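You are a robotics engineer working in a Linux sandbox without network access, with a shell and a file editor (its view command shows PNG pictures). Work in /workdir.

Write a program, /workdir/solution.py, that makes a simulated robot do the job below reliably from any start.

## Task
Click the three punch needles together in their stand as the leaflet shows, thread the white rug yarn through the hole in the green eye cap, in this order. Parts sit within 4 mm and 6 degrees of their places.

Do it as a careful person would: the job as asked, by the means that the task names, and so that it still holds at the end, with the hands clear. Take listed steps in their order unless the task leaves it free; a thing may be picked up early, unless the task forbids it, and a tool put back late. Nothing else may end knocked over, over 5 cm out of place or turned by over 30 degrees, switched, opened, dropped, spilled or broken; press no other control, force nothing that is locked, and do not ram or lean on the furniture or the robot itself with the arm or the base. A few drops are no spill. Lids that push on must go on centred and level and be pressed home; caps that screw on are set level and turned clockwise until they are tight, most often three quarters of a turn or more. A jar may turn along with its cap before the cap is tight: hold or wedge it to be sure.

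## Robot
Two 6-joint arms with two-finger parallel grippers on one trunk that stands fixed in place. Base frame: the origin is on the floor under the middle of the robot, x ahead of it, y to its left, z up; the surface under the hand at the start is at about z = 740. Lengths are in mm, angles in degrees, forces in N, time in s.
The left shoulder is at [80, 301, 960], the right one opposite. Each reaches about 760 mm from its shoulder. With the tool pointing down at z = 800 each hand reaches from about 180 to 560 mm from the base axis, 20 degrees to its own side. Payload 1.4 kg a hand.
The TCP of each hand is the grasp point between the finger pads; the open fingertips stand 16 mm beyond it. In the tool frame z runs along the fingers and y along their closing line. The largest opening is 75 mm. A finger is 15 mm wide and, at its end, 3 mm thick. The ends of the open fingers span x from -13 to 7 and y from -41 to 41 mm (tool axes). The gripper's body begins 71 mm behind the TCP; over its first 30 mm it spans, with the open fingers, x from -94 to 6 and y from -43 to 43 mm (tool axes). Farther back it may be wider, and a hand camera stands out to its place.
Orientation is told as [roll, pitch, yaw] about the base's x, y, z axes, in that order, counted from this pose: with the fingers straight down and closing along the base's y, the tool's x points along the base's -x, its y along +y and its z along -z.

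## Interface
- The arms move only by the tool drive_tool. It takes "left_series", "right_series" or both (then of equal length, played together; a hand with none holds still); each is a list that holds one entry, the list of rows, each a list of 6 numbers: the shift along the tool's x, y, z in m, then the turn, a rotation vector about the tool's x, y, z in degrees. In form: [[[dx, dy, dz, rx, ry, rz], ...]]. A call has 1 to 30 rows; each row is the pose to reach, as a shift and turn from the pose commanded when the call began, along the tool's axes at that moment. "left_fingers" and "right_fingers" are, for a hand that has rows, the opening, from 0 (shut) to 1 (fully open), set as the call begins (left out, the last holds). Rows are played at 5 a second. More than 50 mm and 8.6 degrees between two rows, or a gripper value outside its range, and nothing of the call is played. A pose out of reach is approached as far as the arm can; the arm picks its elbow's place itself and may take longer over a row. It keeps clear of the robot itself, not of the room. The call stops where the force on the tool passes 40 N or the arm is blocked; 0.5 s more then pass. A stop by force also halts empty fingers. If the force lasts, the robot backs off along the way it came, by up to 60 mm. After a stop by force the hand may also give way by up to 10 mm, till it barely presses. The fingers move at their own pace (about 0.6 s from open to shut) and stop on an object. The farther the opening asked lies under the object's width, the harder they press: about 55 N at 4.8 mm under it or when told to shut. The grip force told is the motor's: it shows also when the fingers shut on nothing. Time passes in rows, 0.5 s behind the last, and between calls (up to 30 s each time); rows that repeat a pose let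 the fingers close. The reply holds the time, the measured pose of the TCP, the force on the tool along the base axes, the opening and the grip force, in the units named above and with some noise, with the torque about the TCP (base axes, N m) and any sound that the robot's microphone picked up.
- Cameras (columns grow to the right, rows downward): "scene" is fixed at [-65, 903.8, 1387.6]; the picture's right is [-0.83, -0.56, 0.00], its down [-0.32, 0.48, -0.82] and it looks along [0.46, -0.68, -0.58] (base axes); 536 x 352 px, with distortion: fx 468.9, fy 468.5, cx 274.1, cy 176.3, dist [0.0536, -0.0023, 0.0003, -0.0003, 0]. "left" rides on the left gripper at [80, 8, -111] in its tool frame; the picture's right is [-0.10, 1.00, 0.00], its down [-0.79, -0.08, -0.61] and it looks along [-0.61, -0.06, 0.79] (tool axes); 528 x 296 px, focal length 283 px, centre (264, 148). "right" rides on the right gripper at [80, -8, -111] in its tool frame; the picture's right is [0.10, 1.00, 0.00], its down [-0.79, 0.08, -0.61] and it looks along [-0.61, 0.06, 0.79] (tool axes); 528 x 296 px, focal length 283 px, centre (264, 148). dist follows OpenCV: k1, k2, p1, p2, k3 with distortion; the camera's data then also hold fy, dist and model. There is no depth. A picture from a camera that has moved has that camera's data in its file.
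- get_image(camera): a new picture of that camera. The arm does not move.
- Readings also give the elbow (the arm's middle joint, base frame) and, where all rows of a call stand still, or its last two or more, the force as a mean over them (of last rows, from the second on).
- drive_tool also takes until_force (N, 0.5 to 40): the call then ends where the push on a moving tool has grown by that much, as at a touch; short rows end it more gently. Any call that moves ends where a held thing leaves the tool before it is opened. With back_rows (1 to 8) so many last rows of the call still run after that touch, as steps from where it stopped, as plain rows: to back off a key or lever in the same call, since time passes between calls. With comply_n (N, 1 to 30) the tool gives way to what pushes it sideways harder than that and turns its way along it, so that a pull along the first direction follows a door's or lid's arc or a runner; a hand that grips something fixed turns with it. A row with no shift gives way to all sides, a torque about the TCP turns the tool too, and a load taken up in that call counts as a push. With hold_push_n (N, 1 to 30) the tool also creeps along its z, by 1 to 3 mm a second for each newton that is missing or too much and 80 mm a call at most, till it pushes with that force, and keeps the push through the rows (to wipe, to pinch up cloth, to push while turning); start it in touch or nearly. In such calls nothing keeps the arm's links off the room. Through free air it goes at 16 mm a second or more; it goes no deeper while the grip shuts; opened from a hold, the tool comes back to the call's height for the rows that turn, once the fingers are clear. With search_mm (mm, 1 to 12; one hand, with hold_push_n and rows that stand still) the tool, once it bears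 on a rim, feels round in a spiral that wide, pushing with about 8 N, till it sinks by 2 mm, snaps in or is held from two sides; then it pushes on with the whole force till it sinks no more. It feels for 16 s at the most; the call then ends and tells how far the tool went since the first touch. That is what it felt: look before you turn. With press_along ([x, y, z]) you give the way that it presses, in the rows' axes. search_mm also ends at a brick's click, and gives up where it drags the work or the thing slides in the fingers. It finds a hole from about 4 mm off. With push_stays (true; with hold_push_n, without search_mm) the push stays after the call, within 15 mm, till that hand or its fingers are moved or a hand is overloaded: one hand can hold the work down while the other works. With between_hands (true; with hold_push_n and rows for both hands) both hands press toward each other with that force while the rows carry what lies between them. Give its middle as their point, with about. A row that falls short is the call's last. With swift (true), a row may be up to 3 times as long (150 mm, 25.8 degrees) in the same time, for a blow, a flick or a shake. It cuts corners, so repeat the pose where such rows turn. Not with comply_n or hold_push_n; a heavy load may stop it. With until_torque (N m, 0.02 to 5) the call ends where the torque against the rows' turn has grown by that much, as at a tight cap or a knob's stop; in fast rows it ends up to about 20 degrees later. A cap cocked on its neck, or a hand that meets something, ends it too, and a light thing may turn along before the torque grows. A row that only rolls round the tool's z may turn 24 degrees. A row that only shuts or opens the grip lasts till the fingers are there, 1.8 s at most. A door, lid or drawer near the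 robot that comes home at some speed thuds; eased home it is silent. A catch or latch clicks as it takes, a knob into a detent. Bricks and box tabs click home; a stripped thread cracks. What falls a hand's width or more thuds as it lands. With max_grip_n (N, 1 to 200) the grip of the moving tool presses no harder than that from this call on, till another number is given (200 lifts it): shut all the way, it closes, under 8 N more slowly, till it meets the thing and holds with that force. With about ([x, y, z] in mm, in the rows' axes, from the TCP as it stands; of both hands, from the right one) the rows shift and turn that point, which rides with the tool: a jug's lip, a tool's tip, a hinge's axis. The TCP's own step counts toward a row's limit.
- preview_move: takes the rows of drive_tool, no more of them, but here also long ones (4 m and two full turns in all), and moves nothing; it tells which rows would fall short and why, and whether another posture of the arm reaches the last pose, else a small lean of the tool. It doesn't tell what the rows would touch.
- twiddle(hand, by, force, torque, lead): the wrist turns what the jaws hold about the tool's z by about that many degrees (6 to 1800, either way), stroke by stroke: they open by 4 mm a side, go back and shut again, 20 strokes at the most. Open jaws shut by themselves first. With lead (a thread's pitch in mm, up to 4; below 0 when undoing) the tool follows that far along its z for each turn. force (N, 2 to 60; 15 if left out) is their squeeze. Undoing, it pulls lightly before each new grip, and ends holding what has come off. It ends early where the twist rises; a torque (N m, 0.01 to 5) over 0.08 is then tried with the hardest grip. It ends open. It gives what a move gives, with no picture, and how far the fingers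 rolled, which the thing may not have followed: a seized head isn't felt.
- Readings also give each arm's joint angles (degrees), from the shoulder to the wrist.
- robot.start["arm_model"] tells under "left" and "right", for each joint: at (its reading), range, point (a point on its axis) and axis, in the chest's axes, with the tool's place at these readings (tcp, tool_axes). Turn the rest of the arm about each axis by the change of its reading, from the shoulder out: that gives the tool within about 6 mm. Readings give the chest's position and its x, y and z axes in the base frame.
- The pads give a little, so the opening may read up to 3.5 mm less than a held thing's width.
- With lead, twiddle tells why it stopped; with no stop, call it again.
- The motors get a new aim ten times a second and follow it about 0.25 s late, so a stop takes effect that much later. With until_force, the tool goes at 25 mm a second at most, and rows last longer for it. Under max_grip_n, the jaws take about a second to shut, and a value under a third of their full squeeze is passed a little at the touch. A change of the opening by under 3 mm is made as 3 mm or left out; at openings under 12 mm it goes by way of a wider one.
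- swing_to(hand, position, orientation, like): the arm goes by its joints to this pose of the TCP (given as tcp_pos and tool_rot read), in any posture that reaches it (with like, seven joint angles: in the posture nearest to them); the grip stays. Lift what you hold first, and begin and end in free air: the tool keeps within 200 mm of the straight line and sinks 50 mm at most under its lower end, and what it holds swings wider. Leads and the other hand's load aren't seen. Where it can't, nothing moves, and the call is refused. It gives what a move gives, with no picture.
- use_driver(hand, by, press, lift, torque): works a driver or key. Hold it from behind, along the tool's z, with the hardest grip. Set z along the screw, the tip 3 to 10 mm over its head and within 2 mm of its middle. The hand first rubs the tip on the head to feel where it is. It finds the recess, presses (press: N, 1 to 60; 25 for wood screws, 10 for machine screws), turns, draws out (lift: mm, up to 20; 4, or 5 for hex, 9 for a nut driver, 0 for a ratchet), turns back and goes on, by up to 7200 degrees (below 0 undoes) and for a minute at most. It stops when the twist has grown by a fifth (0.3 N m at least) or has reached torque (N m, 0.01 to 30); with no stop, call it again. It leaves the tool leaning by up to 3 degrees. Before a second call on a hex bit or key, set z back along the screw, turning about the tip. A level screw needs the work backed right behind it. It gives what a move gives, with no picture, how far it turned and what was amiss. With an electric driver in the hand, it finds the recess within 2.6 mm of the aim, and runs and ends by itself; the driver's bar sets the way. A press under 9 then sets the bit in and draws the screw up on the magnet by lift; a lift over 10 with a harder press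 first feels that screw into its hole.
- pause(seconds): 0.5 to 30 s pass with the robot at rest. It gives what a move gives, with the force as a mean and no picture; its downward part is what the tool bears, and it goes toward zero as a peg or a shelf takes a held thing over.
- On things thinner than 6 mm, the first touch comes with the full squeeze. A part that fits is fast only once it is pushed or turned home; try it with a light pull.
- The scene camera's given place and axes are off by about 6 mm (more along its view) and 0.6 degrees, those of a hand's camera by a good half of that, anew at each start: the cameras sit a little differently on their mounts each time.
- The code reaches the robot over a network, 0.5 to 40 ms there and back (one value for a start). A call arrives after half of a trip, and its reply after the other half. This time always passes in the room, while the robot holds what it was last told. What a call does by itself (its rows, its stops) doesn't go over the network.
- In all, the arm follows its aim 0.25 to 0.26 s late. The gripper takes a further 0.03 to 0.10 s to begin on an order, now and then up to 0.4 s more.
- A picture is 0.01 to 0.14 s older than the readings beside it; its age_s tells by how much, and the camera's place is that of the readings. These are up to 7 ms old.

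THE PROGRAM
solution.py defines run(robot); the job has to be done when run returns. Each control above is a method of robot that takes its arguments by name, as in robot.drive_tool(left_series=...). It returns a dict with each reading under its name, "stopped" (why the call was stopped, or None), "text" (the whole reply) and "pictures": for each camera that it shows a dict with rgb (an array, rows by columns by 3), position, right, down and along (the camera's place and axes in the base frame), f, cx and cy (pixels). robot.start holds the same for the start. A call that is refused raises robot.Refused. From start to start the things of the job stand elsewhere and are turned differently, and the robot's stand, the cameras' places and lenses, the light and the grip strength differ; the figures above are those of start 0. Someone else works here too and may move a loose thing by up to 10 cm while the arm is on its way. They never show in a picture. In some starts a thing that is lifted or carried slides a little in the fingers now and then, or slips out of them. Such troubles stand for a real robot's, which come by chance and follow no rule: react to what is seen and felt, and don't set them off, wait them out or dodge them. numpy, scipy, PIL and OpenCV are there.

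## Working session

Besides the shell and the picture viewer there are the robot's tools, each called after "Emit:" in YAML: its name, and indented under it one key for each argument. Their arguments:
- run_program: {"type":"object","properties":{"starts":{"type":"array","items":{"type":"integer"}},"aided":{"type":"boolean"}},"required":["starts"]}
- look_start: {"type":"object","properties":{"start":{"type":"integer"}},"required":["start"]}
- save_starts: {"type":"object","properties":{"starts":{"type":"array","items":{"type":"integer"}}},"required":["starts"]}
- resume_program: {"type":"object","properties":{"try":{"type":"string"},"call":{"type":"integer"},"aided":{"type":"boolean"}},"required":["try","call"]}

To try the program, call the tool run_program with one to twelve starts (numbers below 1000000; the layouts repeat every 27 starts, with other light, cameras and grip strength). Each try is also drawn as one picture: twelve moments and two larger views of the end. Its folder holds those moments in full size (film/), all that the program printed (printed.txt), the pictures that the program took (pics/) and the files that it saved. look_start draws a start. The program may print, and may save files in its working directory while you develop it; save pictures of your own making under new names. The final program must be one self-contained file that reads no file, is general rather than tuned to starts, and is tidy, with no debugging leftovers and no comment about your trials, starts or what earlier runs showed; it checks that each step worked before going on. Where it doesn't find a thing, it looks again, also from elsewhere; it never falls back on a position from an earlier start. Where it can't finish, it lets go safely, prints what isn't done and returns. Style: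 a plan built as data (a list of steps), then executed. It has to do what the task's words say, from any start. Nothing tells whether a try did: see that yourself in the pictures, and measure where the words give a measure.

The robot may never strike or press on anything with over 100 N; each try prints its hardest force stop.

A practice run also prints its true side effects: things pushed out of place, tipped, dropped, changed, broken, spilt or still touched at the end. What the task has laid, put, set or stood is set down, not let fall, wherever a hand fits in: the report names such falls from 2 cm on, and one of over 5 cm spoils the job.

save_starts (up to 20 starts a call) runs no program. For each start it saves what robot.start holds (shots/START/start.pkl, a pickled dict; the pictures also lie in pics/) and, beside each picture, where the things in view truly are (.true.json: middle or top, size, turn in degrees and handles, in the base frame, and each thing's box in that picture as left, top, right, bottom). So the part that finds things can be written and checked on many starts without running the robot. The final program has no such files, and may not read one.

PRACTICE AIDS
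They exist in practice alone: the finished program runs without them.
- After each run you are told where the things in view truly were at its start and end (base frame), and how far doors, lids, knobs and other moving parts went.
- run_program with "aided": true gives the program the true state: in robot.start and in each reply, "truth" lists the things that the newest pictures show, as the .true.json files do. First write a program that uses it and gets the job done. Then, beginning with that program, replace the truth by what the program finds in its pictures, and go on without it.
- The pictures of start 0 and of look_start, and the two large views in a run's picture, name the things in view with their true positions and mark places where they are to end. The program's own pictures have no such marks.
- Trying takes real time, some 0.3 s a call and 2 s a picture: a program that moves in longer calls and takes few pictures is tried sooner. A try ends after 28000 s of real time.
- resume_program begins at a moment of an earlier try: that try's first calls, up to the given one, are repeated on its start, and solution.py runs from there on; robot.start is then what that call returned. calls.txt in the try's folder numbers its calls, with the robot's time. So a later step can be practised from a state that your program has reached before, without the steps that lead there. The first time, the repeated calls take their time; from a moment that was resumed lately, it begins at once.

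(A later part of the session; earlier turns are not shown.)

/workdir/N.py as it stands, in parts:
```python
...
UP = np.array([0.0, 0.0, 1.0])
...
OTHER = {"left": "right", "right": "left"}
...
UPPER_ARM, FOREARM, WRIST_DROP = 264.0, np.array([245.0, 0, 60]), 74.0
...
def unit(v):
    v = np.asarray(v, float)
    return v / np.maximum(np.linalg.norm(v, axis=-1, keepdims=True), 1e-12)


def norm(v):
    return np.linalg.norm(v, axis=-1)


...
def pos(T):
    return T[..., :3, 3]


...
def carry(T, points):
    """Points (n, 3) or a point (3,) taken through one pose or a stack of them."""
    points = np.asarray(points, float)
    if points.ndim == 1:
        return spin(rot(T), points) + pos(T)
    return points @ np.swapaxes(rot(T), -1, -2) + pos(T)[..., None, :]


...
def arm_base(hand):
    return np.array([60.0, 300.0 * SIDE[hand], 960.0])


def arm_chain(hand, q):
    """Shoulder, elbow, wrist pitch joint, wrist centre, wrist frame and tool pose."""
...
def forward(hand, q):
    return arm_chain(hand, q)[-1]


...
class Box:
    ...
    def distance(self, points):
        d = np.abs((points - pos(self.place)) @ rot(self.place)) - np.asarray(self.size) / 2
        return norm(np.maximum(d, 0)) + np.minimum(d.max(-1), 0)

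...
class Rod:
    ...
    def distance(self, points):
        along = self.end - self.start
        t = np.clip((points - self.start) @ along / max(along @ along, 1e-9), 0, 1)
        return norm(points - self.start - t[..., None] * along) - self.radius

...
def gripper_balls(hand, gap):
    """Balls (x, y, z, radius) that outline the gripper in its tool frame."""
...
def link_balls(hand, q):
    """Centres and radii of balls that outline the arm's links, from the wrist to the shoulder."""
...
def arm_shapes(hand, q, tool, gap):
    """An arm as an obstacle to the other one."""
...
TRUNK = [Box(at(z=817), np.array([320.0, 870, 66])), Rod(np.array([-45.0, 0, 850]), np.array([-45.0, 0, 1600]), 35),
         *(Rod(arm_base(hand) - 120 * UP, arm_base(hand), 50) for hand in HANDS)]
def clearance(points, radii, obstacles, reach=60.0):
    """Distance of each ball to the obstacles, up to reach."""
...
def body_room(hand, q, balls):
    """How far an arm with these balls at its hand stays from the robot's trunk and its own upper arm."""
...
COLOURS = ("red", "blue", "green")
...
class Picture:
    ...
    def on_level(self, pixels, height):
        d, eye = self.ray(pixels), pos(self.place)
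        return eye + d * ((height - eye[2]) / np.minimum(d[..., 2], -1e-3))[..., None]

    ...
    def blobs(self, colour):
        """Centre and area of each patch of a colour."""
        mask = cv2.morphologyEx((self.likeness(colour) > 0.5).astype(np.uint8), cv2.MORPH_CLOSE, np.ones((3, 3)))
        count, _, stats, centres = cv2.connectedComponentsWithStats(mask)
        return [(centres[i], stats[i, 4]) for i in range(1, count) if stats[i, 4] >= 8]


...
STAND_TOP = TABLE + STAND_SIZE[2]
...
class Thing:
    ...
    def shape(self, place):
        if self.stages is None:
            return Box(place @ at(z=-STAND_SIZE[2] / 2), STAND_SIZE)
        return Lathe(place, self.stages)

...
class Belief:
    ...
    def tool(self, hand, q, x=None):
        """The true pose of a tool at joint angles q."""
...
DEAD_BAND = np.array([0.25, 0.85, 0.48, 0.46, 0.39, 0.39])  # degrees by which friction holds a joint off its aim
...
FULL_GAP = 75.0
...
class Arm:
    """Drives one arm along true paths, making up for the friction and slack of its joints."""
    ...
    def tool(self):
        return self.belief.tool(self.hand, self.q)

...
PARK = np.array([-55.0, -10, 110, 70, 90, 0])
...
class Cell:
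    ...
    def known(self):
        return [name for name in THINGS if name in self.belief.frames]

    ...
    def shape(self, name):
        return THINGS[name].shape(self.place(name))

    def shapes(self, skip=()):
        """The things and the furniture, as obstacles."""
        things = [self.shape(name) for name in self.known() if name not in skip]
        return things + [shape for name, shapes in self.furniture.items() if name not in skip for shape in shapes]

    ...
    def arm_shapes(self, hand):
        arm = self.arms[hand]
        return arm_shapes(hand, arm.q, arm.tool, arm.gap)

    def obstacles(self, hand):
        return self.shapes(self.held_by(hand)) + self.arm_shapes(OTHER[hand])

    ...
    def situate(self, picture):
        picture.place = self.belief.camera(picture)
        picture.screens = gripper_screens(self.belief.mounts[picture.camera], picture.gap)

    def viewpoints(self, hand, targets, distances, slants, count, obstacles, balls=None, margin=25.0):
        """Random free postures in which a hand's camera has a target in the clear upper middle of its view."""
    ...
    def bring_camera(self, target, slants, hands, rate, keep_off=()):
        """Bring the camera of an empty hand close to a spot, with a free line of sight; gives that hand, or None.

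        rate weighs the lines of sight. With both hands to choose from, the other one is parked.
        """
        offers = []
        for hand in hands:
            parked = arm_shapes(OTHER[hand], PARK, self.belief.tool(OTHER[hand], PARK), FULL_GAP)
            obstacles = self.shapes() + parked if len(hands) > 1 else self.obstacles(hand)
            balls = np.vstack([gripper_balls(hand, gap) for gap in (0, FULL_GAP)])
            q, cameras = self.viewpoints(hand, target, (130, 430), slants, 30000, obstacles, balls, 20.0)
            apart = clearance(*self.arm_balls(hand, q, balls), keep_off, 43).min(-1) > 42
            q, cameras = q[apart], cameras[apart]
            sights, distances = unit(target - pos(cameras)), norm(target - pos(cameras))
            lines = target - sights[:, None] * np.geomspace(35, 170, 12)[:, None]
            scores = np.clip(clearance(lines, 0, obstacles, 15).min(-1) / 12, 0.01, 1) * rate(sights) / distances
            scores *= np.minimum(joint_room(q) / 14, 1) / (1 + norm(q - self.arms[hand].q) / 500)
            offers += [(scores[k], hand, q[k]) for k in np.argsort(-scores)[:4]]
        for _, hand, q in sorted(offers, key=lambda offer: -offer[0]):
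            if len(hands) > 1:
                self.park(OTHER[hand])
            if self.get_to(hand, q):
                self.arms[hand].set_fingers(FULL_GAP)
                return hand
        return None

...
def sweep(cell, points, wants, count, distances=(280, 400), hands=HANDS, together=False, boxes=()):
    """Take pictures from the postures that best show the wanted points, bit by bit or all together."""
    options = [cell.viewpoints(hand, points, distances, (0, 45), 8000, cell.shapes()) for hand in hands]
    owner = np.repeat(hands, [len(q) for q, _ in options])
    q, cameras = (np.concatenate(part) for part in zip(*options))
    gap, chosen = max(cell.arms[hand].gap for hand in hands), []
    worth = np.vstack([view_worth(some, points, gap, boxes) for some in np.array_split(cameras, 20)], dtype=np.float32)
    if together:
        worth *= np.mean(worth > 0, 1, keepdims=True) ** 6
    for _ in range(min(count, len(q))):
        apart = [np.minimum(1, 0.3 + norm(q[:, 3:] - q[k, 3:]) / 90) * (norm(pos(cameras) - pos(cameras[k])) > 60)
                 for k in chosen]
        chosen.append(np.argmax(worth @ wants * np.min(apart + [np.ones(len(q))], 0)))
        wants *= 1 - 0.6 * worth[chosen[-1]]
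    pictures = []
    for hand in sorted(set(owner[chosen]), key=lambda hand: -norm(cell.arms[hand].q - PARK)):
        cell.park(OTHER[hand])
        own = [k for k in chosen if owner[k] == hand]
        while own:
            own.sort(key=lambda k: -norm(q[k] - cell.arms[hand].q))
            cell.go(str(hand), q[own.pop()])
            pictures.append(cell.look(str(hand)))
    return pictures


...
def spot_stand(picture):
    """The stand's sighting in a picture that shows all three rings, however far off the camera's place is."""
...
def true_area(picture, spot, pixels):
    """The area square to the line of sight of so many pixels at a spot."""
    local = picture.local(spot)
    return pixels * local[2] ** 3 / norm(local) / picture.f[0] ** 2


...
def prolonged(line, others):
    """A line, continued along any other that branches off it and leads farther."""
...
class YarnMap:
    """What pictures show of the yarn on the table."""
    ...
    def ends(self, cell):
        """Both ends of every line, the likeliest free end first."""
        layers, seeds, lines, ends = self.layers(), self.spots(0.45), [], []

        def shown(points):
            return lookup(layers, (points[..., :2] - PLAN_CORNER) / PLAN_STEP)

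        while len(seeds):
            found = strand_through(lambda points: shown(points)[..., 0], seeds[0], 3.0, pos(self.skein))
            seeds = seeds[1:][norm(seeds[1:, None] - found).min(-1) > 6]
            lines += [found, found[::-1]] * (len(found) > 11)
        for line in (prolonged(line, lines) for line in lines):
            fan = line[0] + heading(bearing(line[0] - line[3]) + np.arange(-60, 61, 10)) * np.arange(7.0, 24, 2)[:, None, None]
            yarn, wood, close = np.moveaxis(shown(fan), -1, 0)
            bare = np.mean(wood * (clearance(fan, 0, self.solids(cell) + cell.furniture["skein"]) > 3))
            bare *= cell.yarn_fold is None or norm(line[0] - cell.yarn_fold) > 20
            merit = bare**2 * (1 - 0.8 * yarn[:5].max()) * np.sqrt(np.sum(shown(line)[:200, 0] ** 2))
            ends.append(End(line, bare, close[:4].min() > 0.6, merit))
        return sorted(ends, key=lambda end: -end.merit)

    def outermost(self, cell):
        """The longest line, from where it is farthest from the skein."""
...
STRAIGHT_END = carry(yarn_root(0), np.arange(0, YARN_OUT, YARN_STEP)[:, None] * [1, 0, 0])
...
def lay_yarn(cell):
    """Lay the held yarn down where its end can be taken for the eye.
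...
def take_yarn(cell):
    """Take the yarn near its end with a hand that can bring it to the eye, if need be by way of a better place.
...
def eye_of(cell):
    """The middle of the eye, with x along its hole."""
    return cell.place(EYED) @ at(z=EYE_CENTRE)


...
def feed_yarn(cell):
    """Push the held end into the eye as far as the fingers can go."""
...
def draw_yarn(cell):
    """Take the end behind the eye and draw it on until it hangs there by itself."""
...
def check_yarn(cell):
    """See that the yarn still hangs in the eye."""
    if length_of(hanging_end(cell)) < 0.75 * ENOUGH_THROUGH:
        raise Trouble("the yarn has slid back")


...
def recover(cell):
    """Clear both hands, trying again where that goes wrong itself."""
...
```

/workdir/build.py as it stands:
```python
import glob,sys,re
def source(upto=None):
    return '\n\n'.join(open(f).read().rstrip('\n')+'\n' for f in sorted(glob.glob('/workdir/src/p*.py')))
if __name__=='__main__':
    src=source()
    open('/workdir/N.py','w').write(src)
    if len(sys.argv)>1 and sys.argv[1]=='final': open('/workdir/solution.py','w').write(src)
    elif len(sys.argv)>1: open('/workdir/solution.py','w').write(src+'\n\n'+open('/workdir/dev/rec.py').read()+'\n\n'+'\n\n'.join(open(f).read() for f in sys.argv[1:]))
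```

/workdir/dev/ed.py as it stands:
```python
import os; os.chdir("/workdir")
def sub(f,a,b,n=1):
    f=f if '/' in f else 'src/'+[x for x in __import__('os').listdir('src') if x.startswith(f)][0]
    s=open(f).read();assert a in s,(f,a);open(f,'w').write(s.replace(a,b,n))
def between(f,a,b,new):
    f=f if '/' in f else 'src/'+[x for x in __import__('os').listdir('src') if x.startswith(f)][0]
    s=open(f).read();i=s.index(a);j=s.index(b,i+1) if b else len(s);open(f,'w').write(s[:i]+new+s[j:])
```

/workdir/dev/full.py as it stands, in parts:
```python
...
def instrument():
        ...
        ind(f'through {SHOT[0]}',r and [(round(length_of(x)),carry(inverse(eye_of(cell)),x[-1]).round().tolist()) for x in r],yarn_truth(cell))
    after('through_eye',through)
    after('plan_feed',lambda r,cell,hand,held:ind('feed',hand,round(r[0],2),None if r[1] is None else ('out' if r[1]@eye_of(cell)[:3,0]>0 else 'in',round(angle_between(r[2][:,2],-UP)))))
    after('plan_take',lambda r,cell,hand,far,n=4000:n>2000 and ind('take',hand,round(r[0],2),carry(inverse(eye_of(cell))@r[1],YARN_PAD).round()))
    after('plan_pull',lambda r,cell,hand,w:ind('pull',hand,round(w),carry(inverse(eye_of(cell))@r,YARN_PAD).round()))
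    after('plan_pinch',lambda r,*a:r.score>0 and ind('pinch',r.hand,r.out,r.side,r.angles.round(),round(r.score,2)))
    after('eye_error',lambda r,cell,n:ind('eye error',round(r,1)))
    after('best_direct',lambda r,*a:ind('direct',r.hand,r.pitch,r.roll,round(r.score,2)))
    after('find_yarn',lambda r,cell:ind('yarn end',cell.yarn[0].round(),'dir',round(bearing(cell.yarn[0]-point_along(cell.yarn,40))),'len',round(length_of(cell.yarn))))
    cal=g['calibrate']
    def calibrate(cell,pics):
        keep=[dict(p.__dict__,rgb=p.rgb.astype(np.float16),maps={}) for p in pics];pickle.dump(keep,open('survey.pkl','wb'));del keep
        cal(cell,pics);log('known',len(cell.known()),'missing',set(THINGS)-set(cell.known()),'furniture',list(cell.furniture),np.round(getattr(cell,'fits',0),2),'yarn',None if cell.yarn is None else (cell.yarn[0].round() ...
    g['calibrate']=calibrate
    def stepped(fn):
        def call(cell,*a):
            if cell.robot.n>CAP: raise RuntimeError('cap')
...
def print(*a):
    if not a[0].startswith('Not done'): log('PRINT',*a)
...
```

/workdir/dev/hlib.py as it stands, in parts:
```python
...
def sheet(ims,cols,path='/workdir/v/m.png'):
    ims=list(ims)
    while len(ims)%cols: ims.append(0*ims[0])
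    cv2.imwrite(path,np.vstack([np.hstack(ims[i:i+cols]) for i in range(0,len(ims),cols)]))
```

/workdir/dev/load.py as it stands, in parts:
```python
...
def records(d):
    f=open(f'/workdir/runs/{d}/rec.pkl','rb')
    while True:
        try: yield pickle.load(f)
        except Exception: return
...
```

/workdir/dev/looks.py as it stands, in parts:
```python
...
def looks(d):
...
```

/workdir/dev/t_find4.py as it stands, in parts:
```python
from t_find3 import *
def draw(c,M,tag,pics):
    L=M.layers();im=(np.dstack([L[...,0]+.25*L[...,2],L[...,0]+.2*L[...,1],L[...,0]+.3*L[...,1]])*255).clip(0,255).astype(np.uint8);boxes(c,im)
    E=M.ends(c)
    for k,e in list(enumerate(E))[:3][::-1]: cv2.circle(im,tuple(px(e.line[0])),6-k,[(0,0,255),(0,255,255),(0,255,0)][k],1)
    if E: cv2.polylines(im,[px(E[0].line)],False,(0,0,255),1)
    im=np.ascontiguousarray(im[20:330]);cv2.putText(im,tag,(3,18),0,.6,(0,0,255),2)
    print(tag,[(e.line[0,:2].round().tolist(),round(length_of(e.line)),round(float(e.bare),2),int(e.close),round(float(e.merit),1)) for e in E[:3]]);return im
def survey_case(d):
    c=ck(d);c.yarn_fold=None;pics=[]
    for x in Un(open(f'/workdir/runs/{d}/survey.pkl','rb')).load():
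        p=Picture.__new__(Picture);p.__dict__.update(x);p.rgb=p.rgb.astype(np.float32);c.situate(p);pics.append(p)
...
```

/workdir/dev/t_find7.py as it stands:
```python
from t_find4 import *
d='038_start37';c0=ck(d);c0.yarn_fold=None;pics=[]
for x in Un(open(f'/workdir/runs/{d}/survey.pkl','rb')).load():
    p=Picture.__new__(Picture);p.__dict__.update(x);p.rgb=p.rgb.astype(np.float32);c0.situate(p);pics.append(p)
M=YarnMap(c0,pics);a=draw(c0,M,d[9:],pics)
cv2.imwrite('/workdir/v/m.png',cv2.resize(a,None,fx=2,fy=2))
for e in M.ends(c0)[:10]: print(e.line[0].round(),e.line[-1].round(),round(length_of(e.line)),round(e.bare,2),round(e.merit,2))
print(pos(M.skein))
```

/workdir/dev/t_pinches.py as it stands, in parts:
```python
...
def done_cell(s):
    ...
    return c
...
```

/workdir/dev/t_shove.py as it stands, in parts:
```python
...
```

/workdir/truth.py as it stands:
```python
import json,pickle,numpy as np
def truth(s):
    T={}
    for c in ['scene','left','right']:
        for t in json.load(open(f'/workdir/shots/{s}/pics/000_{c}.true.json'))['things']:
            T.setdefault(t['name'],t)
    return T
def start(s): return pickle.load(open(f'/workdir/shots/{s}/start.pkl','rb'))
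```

```bash
cd /workdir && export OMP_NUM_THREADS=1 OPENBLAS_NUM_THREADS=1 && cat > /tmp/e.py <<'EOF'
import sys; sys.path.insert(0,'/workdir/dev')
from ed import *
between('pb','def prolonged(line, others):','def point_along','''def prolonged(line, others):
    """A line, continued along the longest other one that it runs into."""
    rests = [other[k + 1:] for other in others if norm(other[k := norm(other - line[-1]).argmin()] - line[-1]) < 8
             and k < len(other) - 4 and unit(line[-1] - line[-4]) @ unit(other[k + 3] - other[k]) > 0.3]
    return np.vstack([line, max(rests, key=len)]) if rests else line


''')
EOF
python3 /tmp/e.py && python3 build.py && cd dev && timeout 200 python3 t_find7.py; cat > smoke.py <<'EOF'
from t_pinches import *
import t_shove,N,copy
for k,n,c0,P,T in looks('037_start26'): break
def send(a,aims,**o):
    a.aim=aims[-1].copy();a.motor=a.aim-np.clip(a.aim-a.motor,-DEAD_BAND,DEAD_BAND);a.force=np.zeros(3);a.snaps+=1
    for k,v in o.items():
        if k.endswith('fingers'): a.gap=v*75 if v or a.grip is None else a.grip.width
def snap(c,h):
    p=copy.copy(P);p.camera=h;p.maps={};p.gap,p.postures=c.arms[h].gap,c.postures;c.situate(p);return p
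def look(c,h,new_hold=False):
    p=snap(c,h);p.found={n:0 for n in c.known()};p.missed=[];return p
Arm.send=send;Cell.look=look
fy=N.find_yarn
N.find_yarn=lambda c:True;N.locate=lambda c,n:None;N.read_eye=lambda *a:True
le=N.level_end;N.level_end=lambda c,p:(le(c,p),STRAIGHT_END)[1];he=N.held_end;N.held_end=lambda c,p,e:(he(c,p,e),STRAIGHT_END)[1]
te=N.through_eye;CNT=[0]
def through(c,p):
    te(c,p);CNT[0]+=1;e=pos(eye_of(c));return [e+np.arange(0,36+30*(CNT[0]>1),2)[:,None]*c.threaded,e-np.arange(0,60,2)[:,None]*unit(c.threaded+UP)]
N.through_eye=through
def prep(c):
    c.__dict__.update(shoved=False,clicked=set(),yarn_hand=None,threaded=None,held=None,stand_misses=0,yarn_fold=None,rng=np.random.default_rng(0))
    c.yarn_map=YarnMap(c)
    for a in c.arms.values(): a.aim=a.motor.copy();a.grip=None;a.bumps=[];a.slack=np.zeros(6);a.force=np.zeros(3);a.opening=a.gap;a.snaps=0
    return c
if __name__=='__main__':
    c=prep(done_cell(int(sys.argv[1])));t=time.time()
    take_yarn(c);print(c.pinch,time.time()-t)
    lay_yarn(c);print(c.yarn[0],time.time()-t)
    take_yarn(c);print(c.pinch,time.time()-t)
    feed_yarn(c);print(c.threaded,time.time()-t)
    draw_yarn(c);print(c.threaded,time.time()-t)
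    check_yarn(c);recover(c)
    try: print(fy(c),time.time()-t);c.yarn_map.outermost(c)
    except Trouble as e: print(e)
EOF
timeout 500 python3 smoke.py 2 & timeout 500 python3 smoke.py 10; wait
```

```text
37 [([668.0, -279.0], 111, 1.0, 0, 3.2), ([667.0, -280.0], 90, 1.0, 0, 2.8), ([629.0, -339.0], 432, 0.13, 0, 0.0)]
[ 668. -279.  742.] [ 595. -353.  742.] 111 1.0 3.22
[ 667. -280.  742.] [ 676. -348.  742.] 90 1.0 2.75
[ 629. -339.  742.] [ 561. -380.  742.] 432 0.13 0.05
[ 676. -348.  742.] [ 667. -280.  742.] 90 0.05 0.01
[ 561. -380.  742.] [ 629. -339.  742.] 432 0.0 0.0
[ 595. -353.  742.] [ 668. -279.  742.] 111 0.0 0.0
[ 618.   -371.05  775.  ]
Pinch(hand='right', out=np.float64(38.0), side=1, angles=array([-6.5, -1.2,  3.3]), score=np.float64(0.8920013366878894), leash=np.float64(463.4), tail=np.float64(38.0)) 3.1184940338134766
[ 379.54 -182.53  741.5 ] 5.001980543136597
Pinch(hand='right', out=np.float64(38.0), side=1, angles=array([ 0., -0., -0.]), score=np.float64(1.0), leash=np.float64(463.4), tail=np.float64(38.0)) 8.087860584259033
[-1.    0.02 -0.  ] 16.86381983757019
[-1.    0.02 -0.  ] 30.702483892440796
True 43.1825795173645
Pinch(hand='right', out=np.float64(43.0), side=1, angles=array([21.41, -8.22, -1.27]), score=np.float64(0.6628469644729189), leash=np.float64(459.9), tail=np.float64(43.0)) 3.5959103107452393
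[ 278.7  -179.23  741.5 ] 5.80340576171875
Pinch(hand='right', out=np.float64(38.0), side=1, angles=array([-0.,  0., -0.]), score=np.float64(1.0), leash=np.float64(463.4), tail=np.float64(38.0)) 9.408728122711182
[-0.95  0.3   0.  ] 18.877965927124023
[-0.95  0.3   0.  ] 33.912599325180054
False 76.35236191749573
```

```bash
cd /workdir/dev && export OMP_NUM_THREADS=1 OPENBLAS_NUM_THREADS=1 && cat >> t_find7.py <<'EOF'
E=M.ends(c0);print(E[0].line[::3,:2].round().tolist());print(E[2].line[:40:3,:2].round().tolist())
EOF
timeout 200 python3 t_find7.py | tail -2
```

```text
[[668.0, -279.0], [665.0, -287.0], [660.0, -294.0], [654.0, -301.0], [650.0, -309.0], [646.0, -318.0], [641.0, -324.0], [633.0, -327.0], [624.0, -328.0], [615.0, -332.0], [608.0, -336.0], [602.0, -343.0], [597.0, -350.0]]
[[629.0, -339.0], [621.0, -343.0], [613.0, -347.0], [604.0, -347.0], [595.0, -344.0], [588.0, -340.0], [580.0, -335.0], [573.0, -330.0], [566.0, -324.0], [558.0, -319.0], [550.0, -315.0], [542.0, -312.0], [534.0, -309.0], [525.0, -306.0]]
```

```bash
cd /workdir && export OMP_NUM_THREADS=1 OPENBLAS_NUM_THREADS=1 && cat > /tmp/e.py <<'EOF'
import sys; sys.path.insert(0,'/workdir/dev')
from ed import *
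between('pb','def prolonged(line, others):','def point_along','')
sub('pb','for line in (prolonged(line, lines) for line in lines):','for line in lines:')
EOF
python3 /tmp/e.py && python3 build.py && sed -i "s/lambda r,cell:ind('yarn end'/lambda r,cell:r and ind('yarn end'/" dev/full.py && cp -r src src_c12 && head -30 runs/038_start35/log.txt | cut -c1-200; grep -n "stopped" runs/038_start35/calls.txt | head; head -20 runs/038_start46/log.txt | cut -c1-200; cat dev/calls.py
```

```text
>survey [call 0]
  fingers l 0 -> 0.0 f [0.8 0.2 0.3]
  fingers r 0 -> 0.0 f [ 1.5 -1.8  1.7]
  look 1 r found 0 missed [] 
  look 2 r found 0 missed [] 
  look 3 r found 0 missed [] 
  look 4 r found 0 missed [] 
  look 5 r found 0 missed [] 
  look 6 r found 0 missed [] 
  look 7 l found 0 missed [] 
  look 8 l found 0 missed [] 
  look 9 l found 0 missed [] 
  look 10 l found 0 missed [] 
  look 11 l found 0 missed [] 
  look 12 l found 0 missed [] 
  look 13 l found 0 missed [] 
  look 14 l found 0 missed [] 
  fingers l 0 -> 0.0 f [ 0.1 -0.5 -1.5]
  look 15 l found 0 missed [] 
  look 16 l found 0 missed [] 
  fingers l 75.0 -> 74.2 f [-3.4  0.7 -0.8]
  look 17 l found 0 missed [] 
  look 18 l found 0 missed [] 
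  fingers r 0 -> 0.0 f [ 0.2  0.7 -2.5]
  look 19 r found 0 missed [] 
  look 20 r found 0 missed [] 
  fingers r 75.0 -> 74.9 f [ 0.6  2.5 -0.6]
  TROUBLE the right arm stopped short
PRINT Could not look the table over: the right arm stopped short
>recover [call 57]
>survey [call 0]
  fingers l 0 -> 0.0 f [1.3 0.6 0.5]
  fingers r 0 -> 0.0 f [ 1.3 -0.8  1. ]
  look 1 l found 0 missed [] 
  look 2 l found 0 missed [] 
  look 3 l found 0 missed [] 
  look 4 l found 0 missed [] 
  look 5 l found 0 missed [] 
  look 6 l found 0 missed [] 
  look 7 l found 0 missed [] 
  look 8 l found 0 missed [] 
  look 9 l found 0 missed [] 
  look 10 r found 0 missed [] 
  look 11 r found 0 missed [] 
  look 12 r found 0 missed [] 
  look 13 r found 0 missed [] 
  look 14 r found 0 missed [] 
  TROUBLE the stand is not to be found
PRINT Could not look the table over: the stand is not to be found
>recover [call 35]
from load import *
d,hand,a,b=sys.argv[1],sys.argv[2],int(sys.argv[3]),int(sys.argv[4])
for i,(n,kw,r) in enumerate(records(d)):
    if a<=i<=b and n=='drive_tool' and hand+'_series' in kw: print(i,np.shape(kw[hand+'_series'])[1],r[hand+'_tcp_pos'],r[hand+'_tool_rot'],r.get(hand+'_mean force') or r[hand+'_ft_force'],r[hand+'_finger_gap'],np.delete(r[hand+'_joint angles'],2).round().astype(int),r.get('heard') or '')
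```

```bash
cd /workdir/dev && cat > stops.py <<'EOF'
from load import *
import glob
for d in sys.argv[1:]:
  prev=None
  for i,(n,kw,r) in enumerate(records(d)):
    if isinstance(r,dict) and (r.get('stopped') or 'out of reach' in r.get('text','')):
        h='left' if 'left_series' in kw else 'right'
        print(d,i,h,np.shape(kw[h+'_series'])[1],r.get('stopped'),[l for l in r['text'].split('\n') if 'reach' in l or 'stop' in l.lower()][:2],'from',np.round(prev[h+'_joint angles']),'to',np.round(r[h+'_joint angles']),r[h+'_tcp_pos'],r[h+'_ft_force'],'other',prev[('left' if h=='right' else 'right')+'_tcp_pos'])
    if isinstance(r,dict) and 'left_joint angles' in r: prev=r
EOF
python3 stops.py $(cd ../runs; ls -d 038_* 035_*) 2>&1 | cut -c1-520; grep -n "def body_room" -A22 ../src/p2*.py; grep -n "def joint_room" -B3 -A12 ../src/p1*.py
```

```text
035_start1 58 right 19 None ['right hand out of reach, approached as far as the arm can: row 18 (row 18: the arm would meet the other arm; short by 8.0 mm and 3.0 degrees)'] from [ 60.  46.   0.  61.  48. 103. -35.] to [  84.   47.    0.   60.   45.  145. -110.] [276.5, 219.8, 1011.1] [1.0, -8.9, -1.1] other [187.1, 482.7, 992.5]
035_start1 676 right 30 None ["right hand out of reach, approached as far as the arm can: row 8 (row 8: the arm would meet the robot's body; short by 5.0 mm and 1.0 degrees)"] from [ 75.  27.   0. 134. -44. 122.  93.] to [ 82.   1.   0. 131.   1.  95.  81.] [89.3, 121.6, 937.9] [0.4, 0.6, -0.9] other [436.8, 214.7, 854.8]
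035_start15 1063 right 1 stopped in row 1 (right hand): the force on the tool passed its limit at 40 N (the readings are from after the stop); the commanded pose is now the measured one ['stops so far: 1, the hardest at 40 N', 'stopped in row 1 (right hand): the force on the tool passed its limit at 40 N (the readings are from after the stop); the commanded pose is now the measured one'] from [15. 62.  0. 60. 24. 87. -1.] to [16. 65.  0. 60. 24. 86. -1.] [616.4, -133.5, 756.1] [-0.6, -0.6, 0.0] other [186.6, 483.5,
035_start20 344 left 15 None ["left hand out of reach, approached as far as the arm can: row 14 (row 14: the arm would meet the robot's body; short by 9.0 mm and 1.0 degrees)"] from [-25.  29.   0. 109.   6.  81. -22.] to [ 13. -23.   0. 165.  -9. 114.  22.] [321.2, 292.4, 856.3] [2.4, 0.4, -0.3] other [185.4, -483.5, 992.0]
035_start20 1003 right 1 stopped in row 1 (right hand): the arm was blocked (hand on something outside); the commanded pose is now the measured one ['stops so far: 1', 'stopped in row 1 (right hand): the arm was blocked (hand on something outside); the commanded pose is now the measured one'] from [ 54.  69.   0.  61. -33.  53. -86.] to [ 54.  69.   0.  61. -35.  53. -84.] [430.6, 326.3, 915.8] [0.4, 0.8, -0.6] other [426.7, 362.5, 950.6]
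035_start26 1778 left 23 stopped in row 23 (left hand): the force on the tool passed its limit at 40 N (the readings are from after the stop); the commanded pose is now the measured one ['stops so far: 1, the hardest at 40 N', 'stopped in row 23 (left hand): the force on the tool passed its limit at 40 N (the readings are from after the stop); the commanded pose is now the measured one'] from [-55. -10.   0. 110.  70.  93.   0.] to [ 0. 51.  0. 85. 36. 82. 78.] [520.8, 230.9, 757.1] [-0.7, 0.2, 2.1] other [186.1, -
035_start8 879 right 8 None ['right hand out of reach, approached as far as the arm can: row 5 (row 5: the arm would meet the other arm; short by 4.0 mm and 1.0 degrees)'] from [ 79.  77.   0.  46. -20. 159. -83.] to [ 80.  77.   0.  48. -22. 160. -84.] [332.7, 260.9, 905.1] [1.6, 7.9, -2.0] other [357.8, 231.5, 911.6]
035_start8 928 left 25 None ["left hand out of reach, approached as far as the arm can: row 24 (row 24: the arm would meet the robot's body; short by 6.0 mm and 0.0 degrees)"] from [ 23.  45.   0.  94.  52.  99. -93.] to [ 72.  20.   0. 123.  74.  89. -27.] [116.3, 181.5, 880.8] [1.1, -0.2, 1.5] other [188.6, -484.3, 993.3]
035_start8 1611 left 28 None ["left hand out of reach, approached as far as the arm can: row 27 (row 27: the arm would meet the robot's body; short by 6.0 mm and 2.0 degrees)"] from [ -12.   24.    0.  107.   28.  123. -104.] to [  83.   16.    0.  131.    9.  137. -110.] [252.9, -32.8, 906.6] [0.6, 1.2, 2.0] other [188.4, -484.3, 990.2]
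038_start35 57 right 13 None ['right hand out of reach, approached as far as the arm can: row 11 (row 11: the arm would meet the other arm; short by 5.0 mm and 1.0 degrees)'] from [  84.   26.    0.  103.   11.  124. -111.] to [  84.   44.    0.   63.   48.  128. -101.] [251.4, 223.9, 976.2] [0.3, -10.1, -1.5] other [189.4, 483.7, 992.4]
038_start35 109 right 13 None ['right hand out of reach, approached as far as the arm can: row 12 (row 12: the arm would meet the other arm; short by 4.0 mm and 3.0 degrees)'] from [ 74.  50.   0.  48.  73. 108. -36.] to [ 84.  51.   0.  43.  82. 125. -85.] [240.9, 167.2, 987.4] [1.5, -6.5, -1.8] other [187.3, 484.2, 994.6]
116:def body_room(hand, q, balls):
117-    """How far an arm with these balls at its hand stays from the robot's trunk and its own upper arm."""
118-    shoulder, elbow, *_, tool = arm_chain(hand, q)
119-    links, radii = link_balls(hand, q)
120-    balls = balls[(balls[:, 3] > 0) | (np.arange(len(balls)) % 5 == 0)]
121-    points, radii = np.concatenate([carry(tool, balls[:, :3]), links[..., :-2, :]], -2), np.append(balls[:, 3], radii[:-2])
122-    way, along = (points - shoulder[..., None, :])[..., :-6, :], unit(elbow - shoulder)[..., None, :]
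123-    beside = norm(way - np.clip(np.sum(way * along, -1, keepdims=True), 0, UPPER_ARM) * along) - radii[:-6] - 55
124-    return np.minimum(clearance(points, radii, TRUNK, 45).min(-1), beside.min(-1))
208-    return np.stack([-s * azimuth, q2, q3, np.degrees(pitch) + 180 - q2 - q3, 90 + s * side, s * roll], -1)
209-
210-
211:def joint_room(q):
212-    """Degrees left to the nearest joint limit or to a stretched or folded wrist or elbow."""
213-    low = np.maximum(JOINT_LOW, [-110, -60, 27, -88, 8, -118])
214-    high = np.minimum(JOINT_HIGH, [110, 118, 170, 88, 172, 118])
215-    return np.nan_to_num(np.minimum((q - low) * [1, 1, 0.5, 1, 1, 1], high - q).min(-1), nan=-99.0)
```

```bash
cd /workdir && sed -n 60,124p src/p2*.py; cd dev; cat > t_stop.py <<'EOF'
from hlib import *
for q in ([84,47,60,45,145,-110],[84,44,63,48,128,-101],[84,51,43,82,125,-85]):
    q=np.array(q,float);T=forward('right',q);b=gripper_balls('right',75);L,r=link_balls('right',q)
    S=arm_shapes('left',PARK,forward('left',PARK),0)
    P=np.vstack([carry(T,b[:,:3]),L]);R=np.append(b[:,3],r)
    D=np.array([s.distance(P)-R for s in S]);i,j=np.unravel_index(D.argmin(),D.shape);print(D.min().round(),i,j,len(b),P[j].round(),R[j],[np.round(x) for x in arm_chain('right',q)[:4]], body_room('right',q,b))
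print([np.round(x) for x in arm_chain('left',PARK)[:4]])
EOF
python3 t_stop.py
```

```text
    """Balls (x, y, z, radius) that outline the gripper in its tool frame."""
    balls = []
    for z, back, front, thick in FINGER_SECTIONS:
        for x in np.linspace(back, front, 2 + int((front - back) / (10 if z > -20 else 20))):
            balls += [(x, s * (gap / 2 + y), z, 0) for s in (-1, 1) for y in (0, thick)]
    for x, y in itertools.product((-82, -57, -31, -6), (-31, -10, 10, 31)):
        balls += [(x, y, -74, 13), (x, y, -88, 13)]
    balls += [(-44, 0, z, 31) for z in (-115, -145, -175)]
    balls += [(x, 8 * SIDE[hand], -115, 7) for x in (0, 20, 40, 60)]
    balls += [(88, 8 * SIDE[hand], -121, 22)]
    return np.array(balls, float)


def link_balls(hand, q):
    """Centres and radii of balls that outline the arm's links, from the wrist to the shoulder."""
    shoulder, elbow, pitch, wrist, link, _ = arm_chain(hand, q)
    centres = [wrist + spin(link, [x, 0, 0]) for x in (45.0, 75.0)] + [wrist, (wrist + pitch) / 2, pitch]
    centres += [pitch + f * (elbow - pitch) for f in (0.2, 0.4, 0.6, 0.8, 1)]
    centres += [shoulder + f * (elbow - shoulder) for f in (0.75, 0.5)]
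    return np.stack(centres, -2), np.array([42.0, 42, 38, 38, 46, 42, 42, 44, 50, 60, 45, 45])


def arm_shapes(hand, q, tool, gap):
    """An arm as an obstacle to the other one."""
    shoulder, elbow, pitch, wrist, link, _ = arm_chain(hand, q)
    camera = carry(tool, [88, 8 * SIDE[hand], -121])
    return [Rod(shoulder, elbow, 55), Rod(elbow, pitch, 56), Rod(pitch, wrist, 46),
            Rod(wrist, wrist + spin(link, [70.0, 0, 0]), 46), Rod(wrist, carry(tool, [-44, 0, -120]), 33),
            Rod(carry(tool, [-20, 0, -115]), camera, 8), Rod(camera, camera, 22)] + finger_boxes(tool, gap)


def finger_boxes(tool, gap):
    boxes = [Box(tool @ at(-44, 0, -80), np.array([100, max(86, gap + 46), 38]))]
    for (z0, *_), (z1, back, front, thick) in zip(FINGER_SECTIONS, FINGER_SECTIONS[1:]):
        size = np.array([front - back, gap + 2 * thick, z0 - z1])
        boxes.append(Box(tool @ at((back + front) / 2, 0, (z0 + z1) / 2), size))
    return boxes


TRUNK = [Box(at(z=817), np.array([320.0, 870, 66])), Rod(np.array([-45.0, 0, 850]), np.array([-45.0, 0, 1600]), 35),
         *(Rod(arm_base(hand) - 120 * UP, arm_base(hand), 50) for hand in HANDS)]


def clearance(points, radii, obstacles, reach=60.0):
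    """Distance of each ball to the obstacles, up to reach."""
    flat = points.reshape(-1, 3)
    room, sizes = np.full(len(flat), float(reach)), np.resize(radii, len(flat))
    squares = np.sum(flat**2, -1)
    for shape in obstacles:
        centre, size = shape.bounds()
        near = squares - 2 * flat @ centre + centre @ centre < (size + reach + sizes) ** 2
        if near.any():
            room[near] = np.minimum(room[near], shape.distance(flat[near]) - sizes[near])
    return room.reshape(points.shape[:-1])


def body_room(hand, q, balls):
    """How far an arm with these balls at its hand stays from the robot's trunk and its own upper arm."""
    shoulder, elbow, *_, tool = arm_chain(hand, q)
    links, radii = link_balls(hand, q)
    balls = balls[(balls[:, 3] > 0) | (np.arange(len(balls)) % 5 == 0)]
    points, radii = np.concatenate([carry(tool, balls[:, :3]), links[..., :-2, :]], -2), np.append(balls[:, 3], radii[:-2])
    way, along = (points - shoulder[..., None, :])[..., :-6, :], unit(elbow - shoulder)[..., None, :]
    beside = norm(way - np.clip(np.sum(way * along, -1, keepdims=True), 0, UPPER_ARM) * along) - radii[:-6] - 55
    return np.minimum(clearance(points, radii, TRUNK, 45).min(-1), beside.min(-1))
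-27.0 0 201 200 [ 119.  263. 1096.] 42.0 [array([  62., -280.,  960.]), array([  82.,  -88., 1140.]), array([ 109.,  162., 1126.]), array([ 112.,  197., 1060.])] 45.0
-22.0 0 201 200 [ 118.  251. 1100.] 42.0 [array([  62., -280.,  960.]), array([  81.,  -98., 1150.]), array([ 108.,  153., 1136.]), array([ 111.,  184., 1069.])] 37.355343568692135
-21.0 0 201 200 [ 118.  251. 1100.] 42.0 [array([  62., -280.,  960.]), array([  84.,  -76., 1126.]), array([ 110.,  171., 1169.]), array([ 110.,  176., 1095.])] 45.0
[array([ 71., 316., 960.]), array([  45.,  279., 1220.]), array([ 190.,  485., 1237.]), array([ 197.,  496., 1164.])]
```

```bash
cd /workdir && export OMP_NUM_THREADS=1 OPENBLAS_NUM_THREADS=1 && cat > /tmp/e.py <<'EOF'
import sys; sys.path.insert(0,'/workdir/dev')
from ed import *
sub('p2','''    return np.minimum(clearance(points, radii, TRUNK, 45).min(-1), beside.min(-1))''','''    other = Rod(arm_base(OTHER[hand]), arm_base(OTHER[hand]) + UPPER_ARM * UP, 50)
    return np.minimum(clearance(points, radii, [*TRUNK, other], 45).min(-1), beside.min(-1))''')
sub('p2','''from the robot's trunk and its own upper arm.''','''from the robot's trunk and both its upper arms.''')
sub('p7','''    def obstacles(self, hand):''','''    def parked_shapes(self, hand):
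        return arm_shapes(hand, PARK, self.belief.tool(hand, PARK), FULL_GAP)

    def obstacles(self, hand):''')
sub('p7','''            parked = arm_shapes(OTHER[hand], PARK, self.belief.tool(OTHER[hand], PARK), FULL_GAP)
            obstacles = self.shapes() + parked if len(hands) > 1 else self.obstacles(hand)''','''            obstacles = self.shapes() + self.parked_shapes(OTHER[hand]) if len(hands) > 1 else self.obstacles(hand)''')
sub('p8_s','''    options = [cell.viewpoints(hand, points, distances, (0, 45), 8000, cell.shapes()) for hand in hands]''','''    options = [cell.viewpoints(hand, points, distances, (0, 45), 8000, cell.shapes() + cell.parked_shapes(OTHER[hand]))
               for hand in hands]''')
EOF
python3 /tmp/e.py && python3 build.py && cd dev && cat looks.py hlib.py | head -60; cat > t_s46.py <<'EOF'
from hlib import *
ims=[]
for k,n,c,p,T in looks('038_start46'):
    if k>14: break
    s=spot_stand(p);print(k,s and (s.hits,s.looked),[[round(true_area(p,p.on_level(ce,STAND_TOP),a)) for ce,a in p.blobs(col)] for col in COLOURS])
    im=p.rgb.clip(0,255).astype(np.uint8)[...,::-1].copy();cv2.putText(im,str(k),(3,18),0,.6,(0,0,255),2);ims.append(cv2.resize(im,None,fx=.7,fy=.7))
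sheet(ims,4)
EOF
timeout 200 python3 t_s46.py
```

```text
from load import *
import N
class Un(pickle.Unpickler):
    def persistent_load(self,k): return None if k=='robot' else getattr(N,k[6:])
class FakeArm: pass
def looks(d):
    f=open(f'/workdir/runs/{d}/looks.pkl','rb')
    while True:
        try: k,n,B,p,furn,gaps,T=Un(f).load()
        except EOFError: return
        for h in HANDS:
            if (h,'stretch') not in B.slots: B.renew((h,'stretch'),*ARM_ERRORS['stretch'][::-1])
        cell=Cell.__new__(Cell);cell.belief=B;cell.furniture=furn;cell.arms={};cell.yarn_fold=None;cell.rng=np.random.default_rng(0)
        for h in HANDS:
            a=FakeArm();a.q=p.postures[h];a.gap=gaps[h];a.tool=B.tool(h,a.q);cell.arms[h]=a
        p.rgb=p.rgb.astype(np.float32);p.after=p.place;cell.situate(p)
        yield k,n,cell,p,{t['name']:t for t in T or []}
def crop(p,point,half=22,scale=5,pts=None,col=(0,255,255)):
    u=np.round(p.project(point)).astype(int);im=cv2.copyMakeBorder(p.rgb.clip(0,255).astype(np.uint8)[...,::-1],200,200,200,200,0)
    im=cv2.resize(im[u[1]+200-half:u[1]+200+half,u[0]+200-half:u[0]+200+half],None,fx=scale,fy=scale,interpolation=cv2.INTER_CUBIC)
    if pts is not None:
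        for v in p.project(pts): cv2.circle(im,tuple(int(x) for x in np.round((v-u+half+.5)*scale-.5)),1,col,-1)
    return im
from ck import *
def held_cases(path='/workdir/v/held.pkl'):
    out=[]
    for d,kind,ks,hand,B,furn,arms,pics,tip,l in Un(open(path,'rb')).load():
        c=Cell.__new__(Cell);c.belief=B;c.furniture=furn;c.arms={};c.rng=np.random.default_rng(0);c.yarn_hand=hand;c.pinch=Pinch(hand,38,1,np.zeros(3),1)
        for h,(q,gap) in arms.items():
            a=FakeArm();a.q=q;a.gap=gap;a.tool=B.tool(h,q);c.arms[h]=a
        out.append(dict(d=d,kind=kind,ks=ks,hand=hand,cell=c,pics=pics,tip=tip,log=l))
    return out
import copy
def pics_of(case):
    ps=[copy.copy(p) for p in case['pics']]
    for p in ps: p.rgb=p.rgb.astype(np.float32);p.maps={}
    if case['kind']=='pinch': ps[0].place=ps[1].place
    return ps
def patch_of(p,im,centre,mm=45,size=200):
    u=np.round(np.clip(p.project(centre),0,p.size)).astype(int);h=int(np.clip(mm*p.f[0]/norm(p.local(centre)),25,130))
    if im.ndim==2: im=np.dstack([im*255]*3)
    im=cv2.copyMakeBorder(im.clip(0,255).astype(np.uint8)[...,::-1],300,300,300,300,0)
    out=cv2.resize(im[u[1]+300-h:u[1]+300+h,u[0]+300-h:u[0]+300+h],(size,size),interpolation=cv2.INTER_CUBIC)
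    return out,lambda P:np.round(np.clip((p.project(P)-u+h+.5)*size/(2*h)-.5,-999,999)).astype(int)
def sheet(ims,cols,path='/workdir/v/m.png'):
    ims=list(ims)
    while len(ims)%cols: ims.append(0*ims[0])
    cv2.imwrite(path,np.vstack([np.hstack(ims[i:i+cols]) for i in range(0,len(ims),cols)]))
1 None [[711, 72, 78, 226, 320, 160], [173, 212, 22, 265], [23, 418, 312, 21]]
2 None [[721, 204, 11, 326, 167, 37, 2420, 9, 14, 46, 29, 11], [323, 146], []]
3 None [[773, 208, 89, 147, 148], [768, 108, 37, 188, 60, 121], [7, 308, 113, 55, 184, 141]]
4 None [[56, 23, 14, 27, 46, 147, 121, 70], [736, 101, 46, 111, 162, 106], [107, 48, 109, 701, 212, 25, 132, 68, 83]]
5 None [[879, 182, 328, 115, 188, 39, 228], [753, 98, 148], [70, 111, 253, 57]]
6 None [[103, 3441, 15, 12, 1225], [579, 125, 40], [234, 68, 701]]
7 None [[60, 25, 25, 1435, 167], [299, 153], [9, 365]]
8 None [[94, 19, 18, 483, 130, 139, 61], [253, 492, 37, 155, 106, 91, 40], [166, 499, 41]]
9 None [[26, 148, 199, 374, 248], [281, 159, 247, 55, 51], [173, 284, 55]]
10 None [[1783, 9, 7, 3929, 18, 33, 11], [], [83, 167]]
11 None [[216, 12, 67], [136], [545, 163, 97, 14, 150]]
12 None [[433], [], []]
13 None [[14, 472, 1020, 9, 332, 11, 469, 31, 11, 10], [], []]
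14 None [[3482, 24, 1705, 6, 9], [], []]
```

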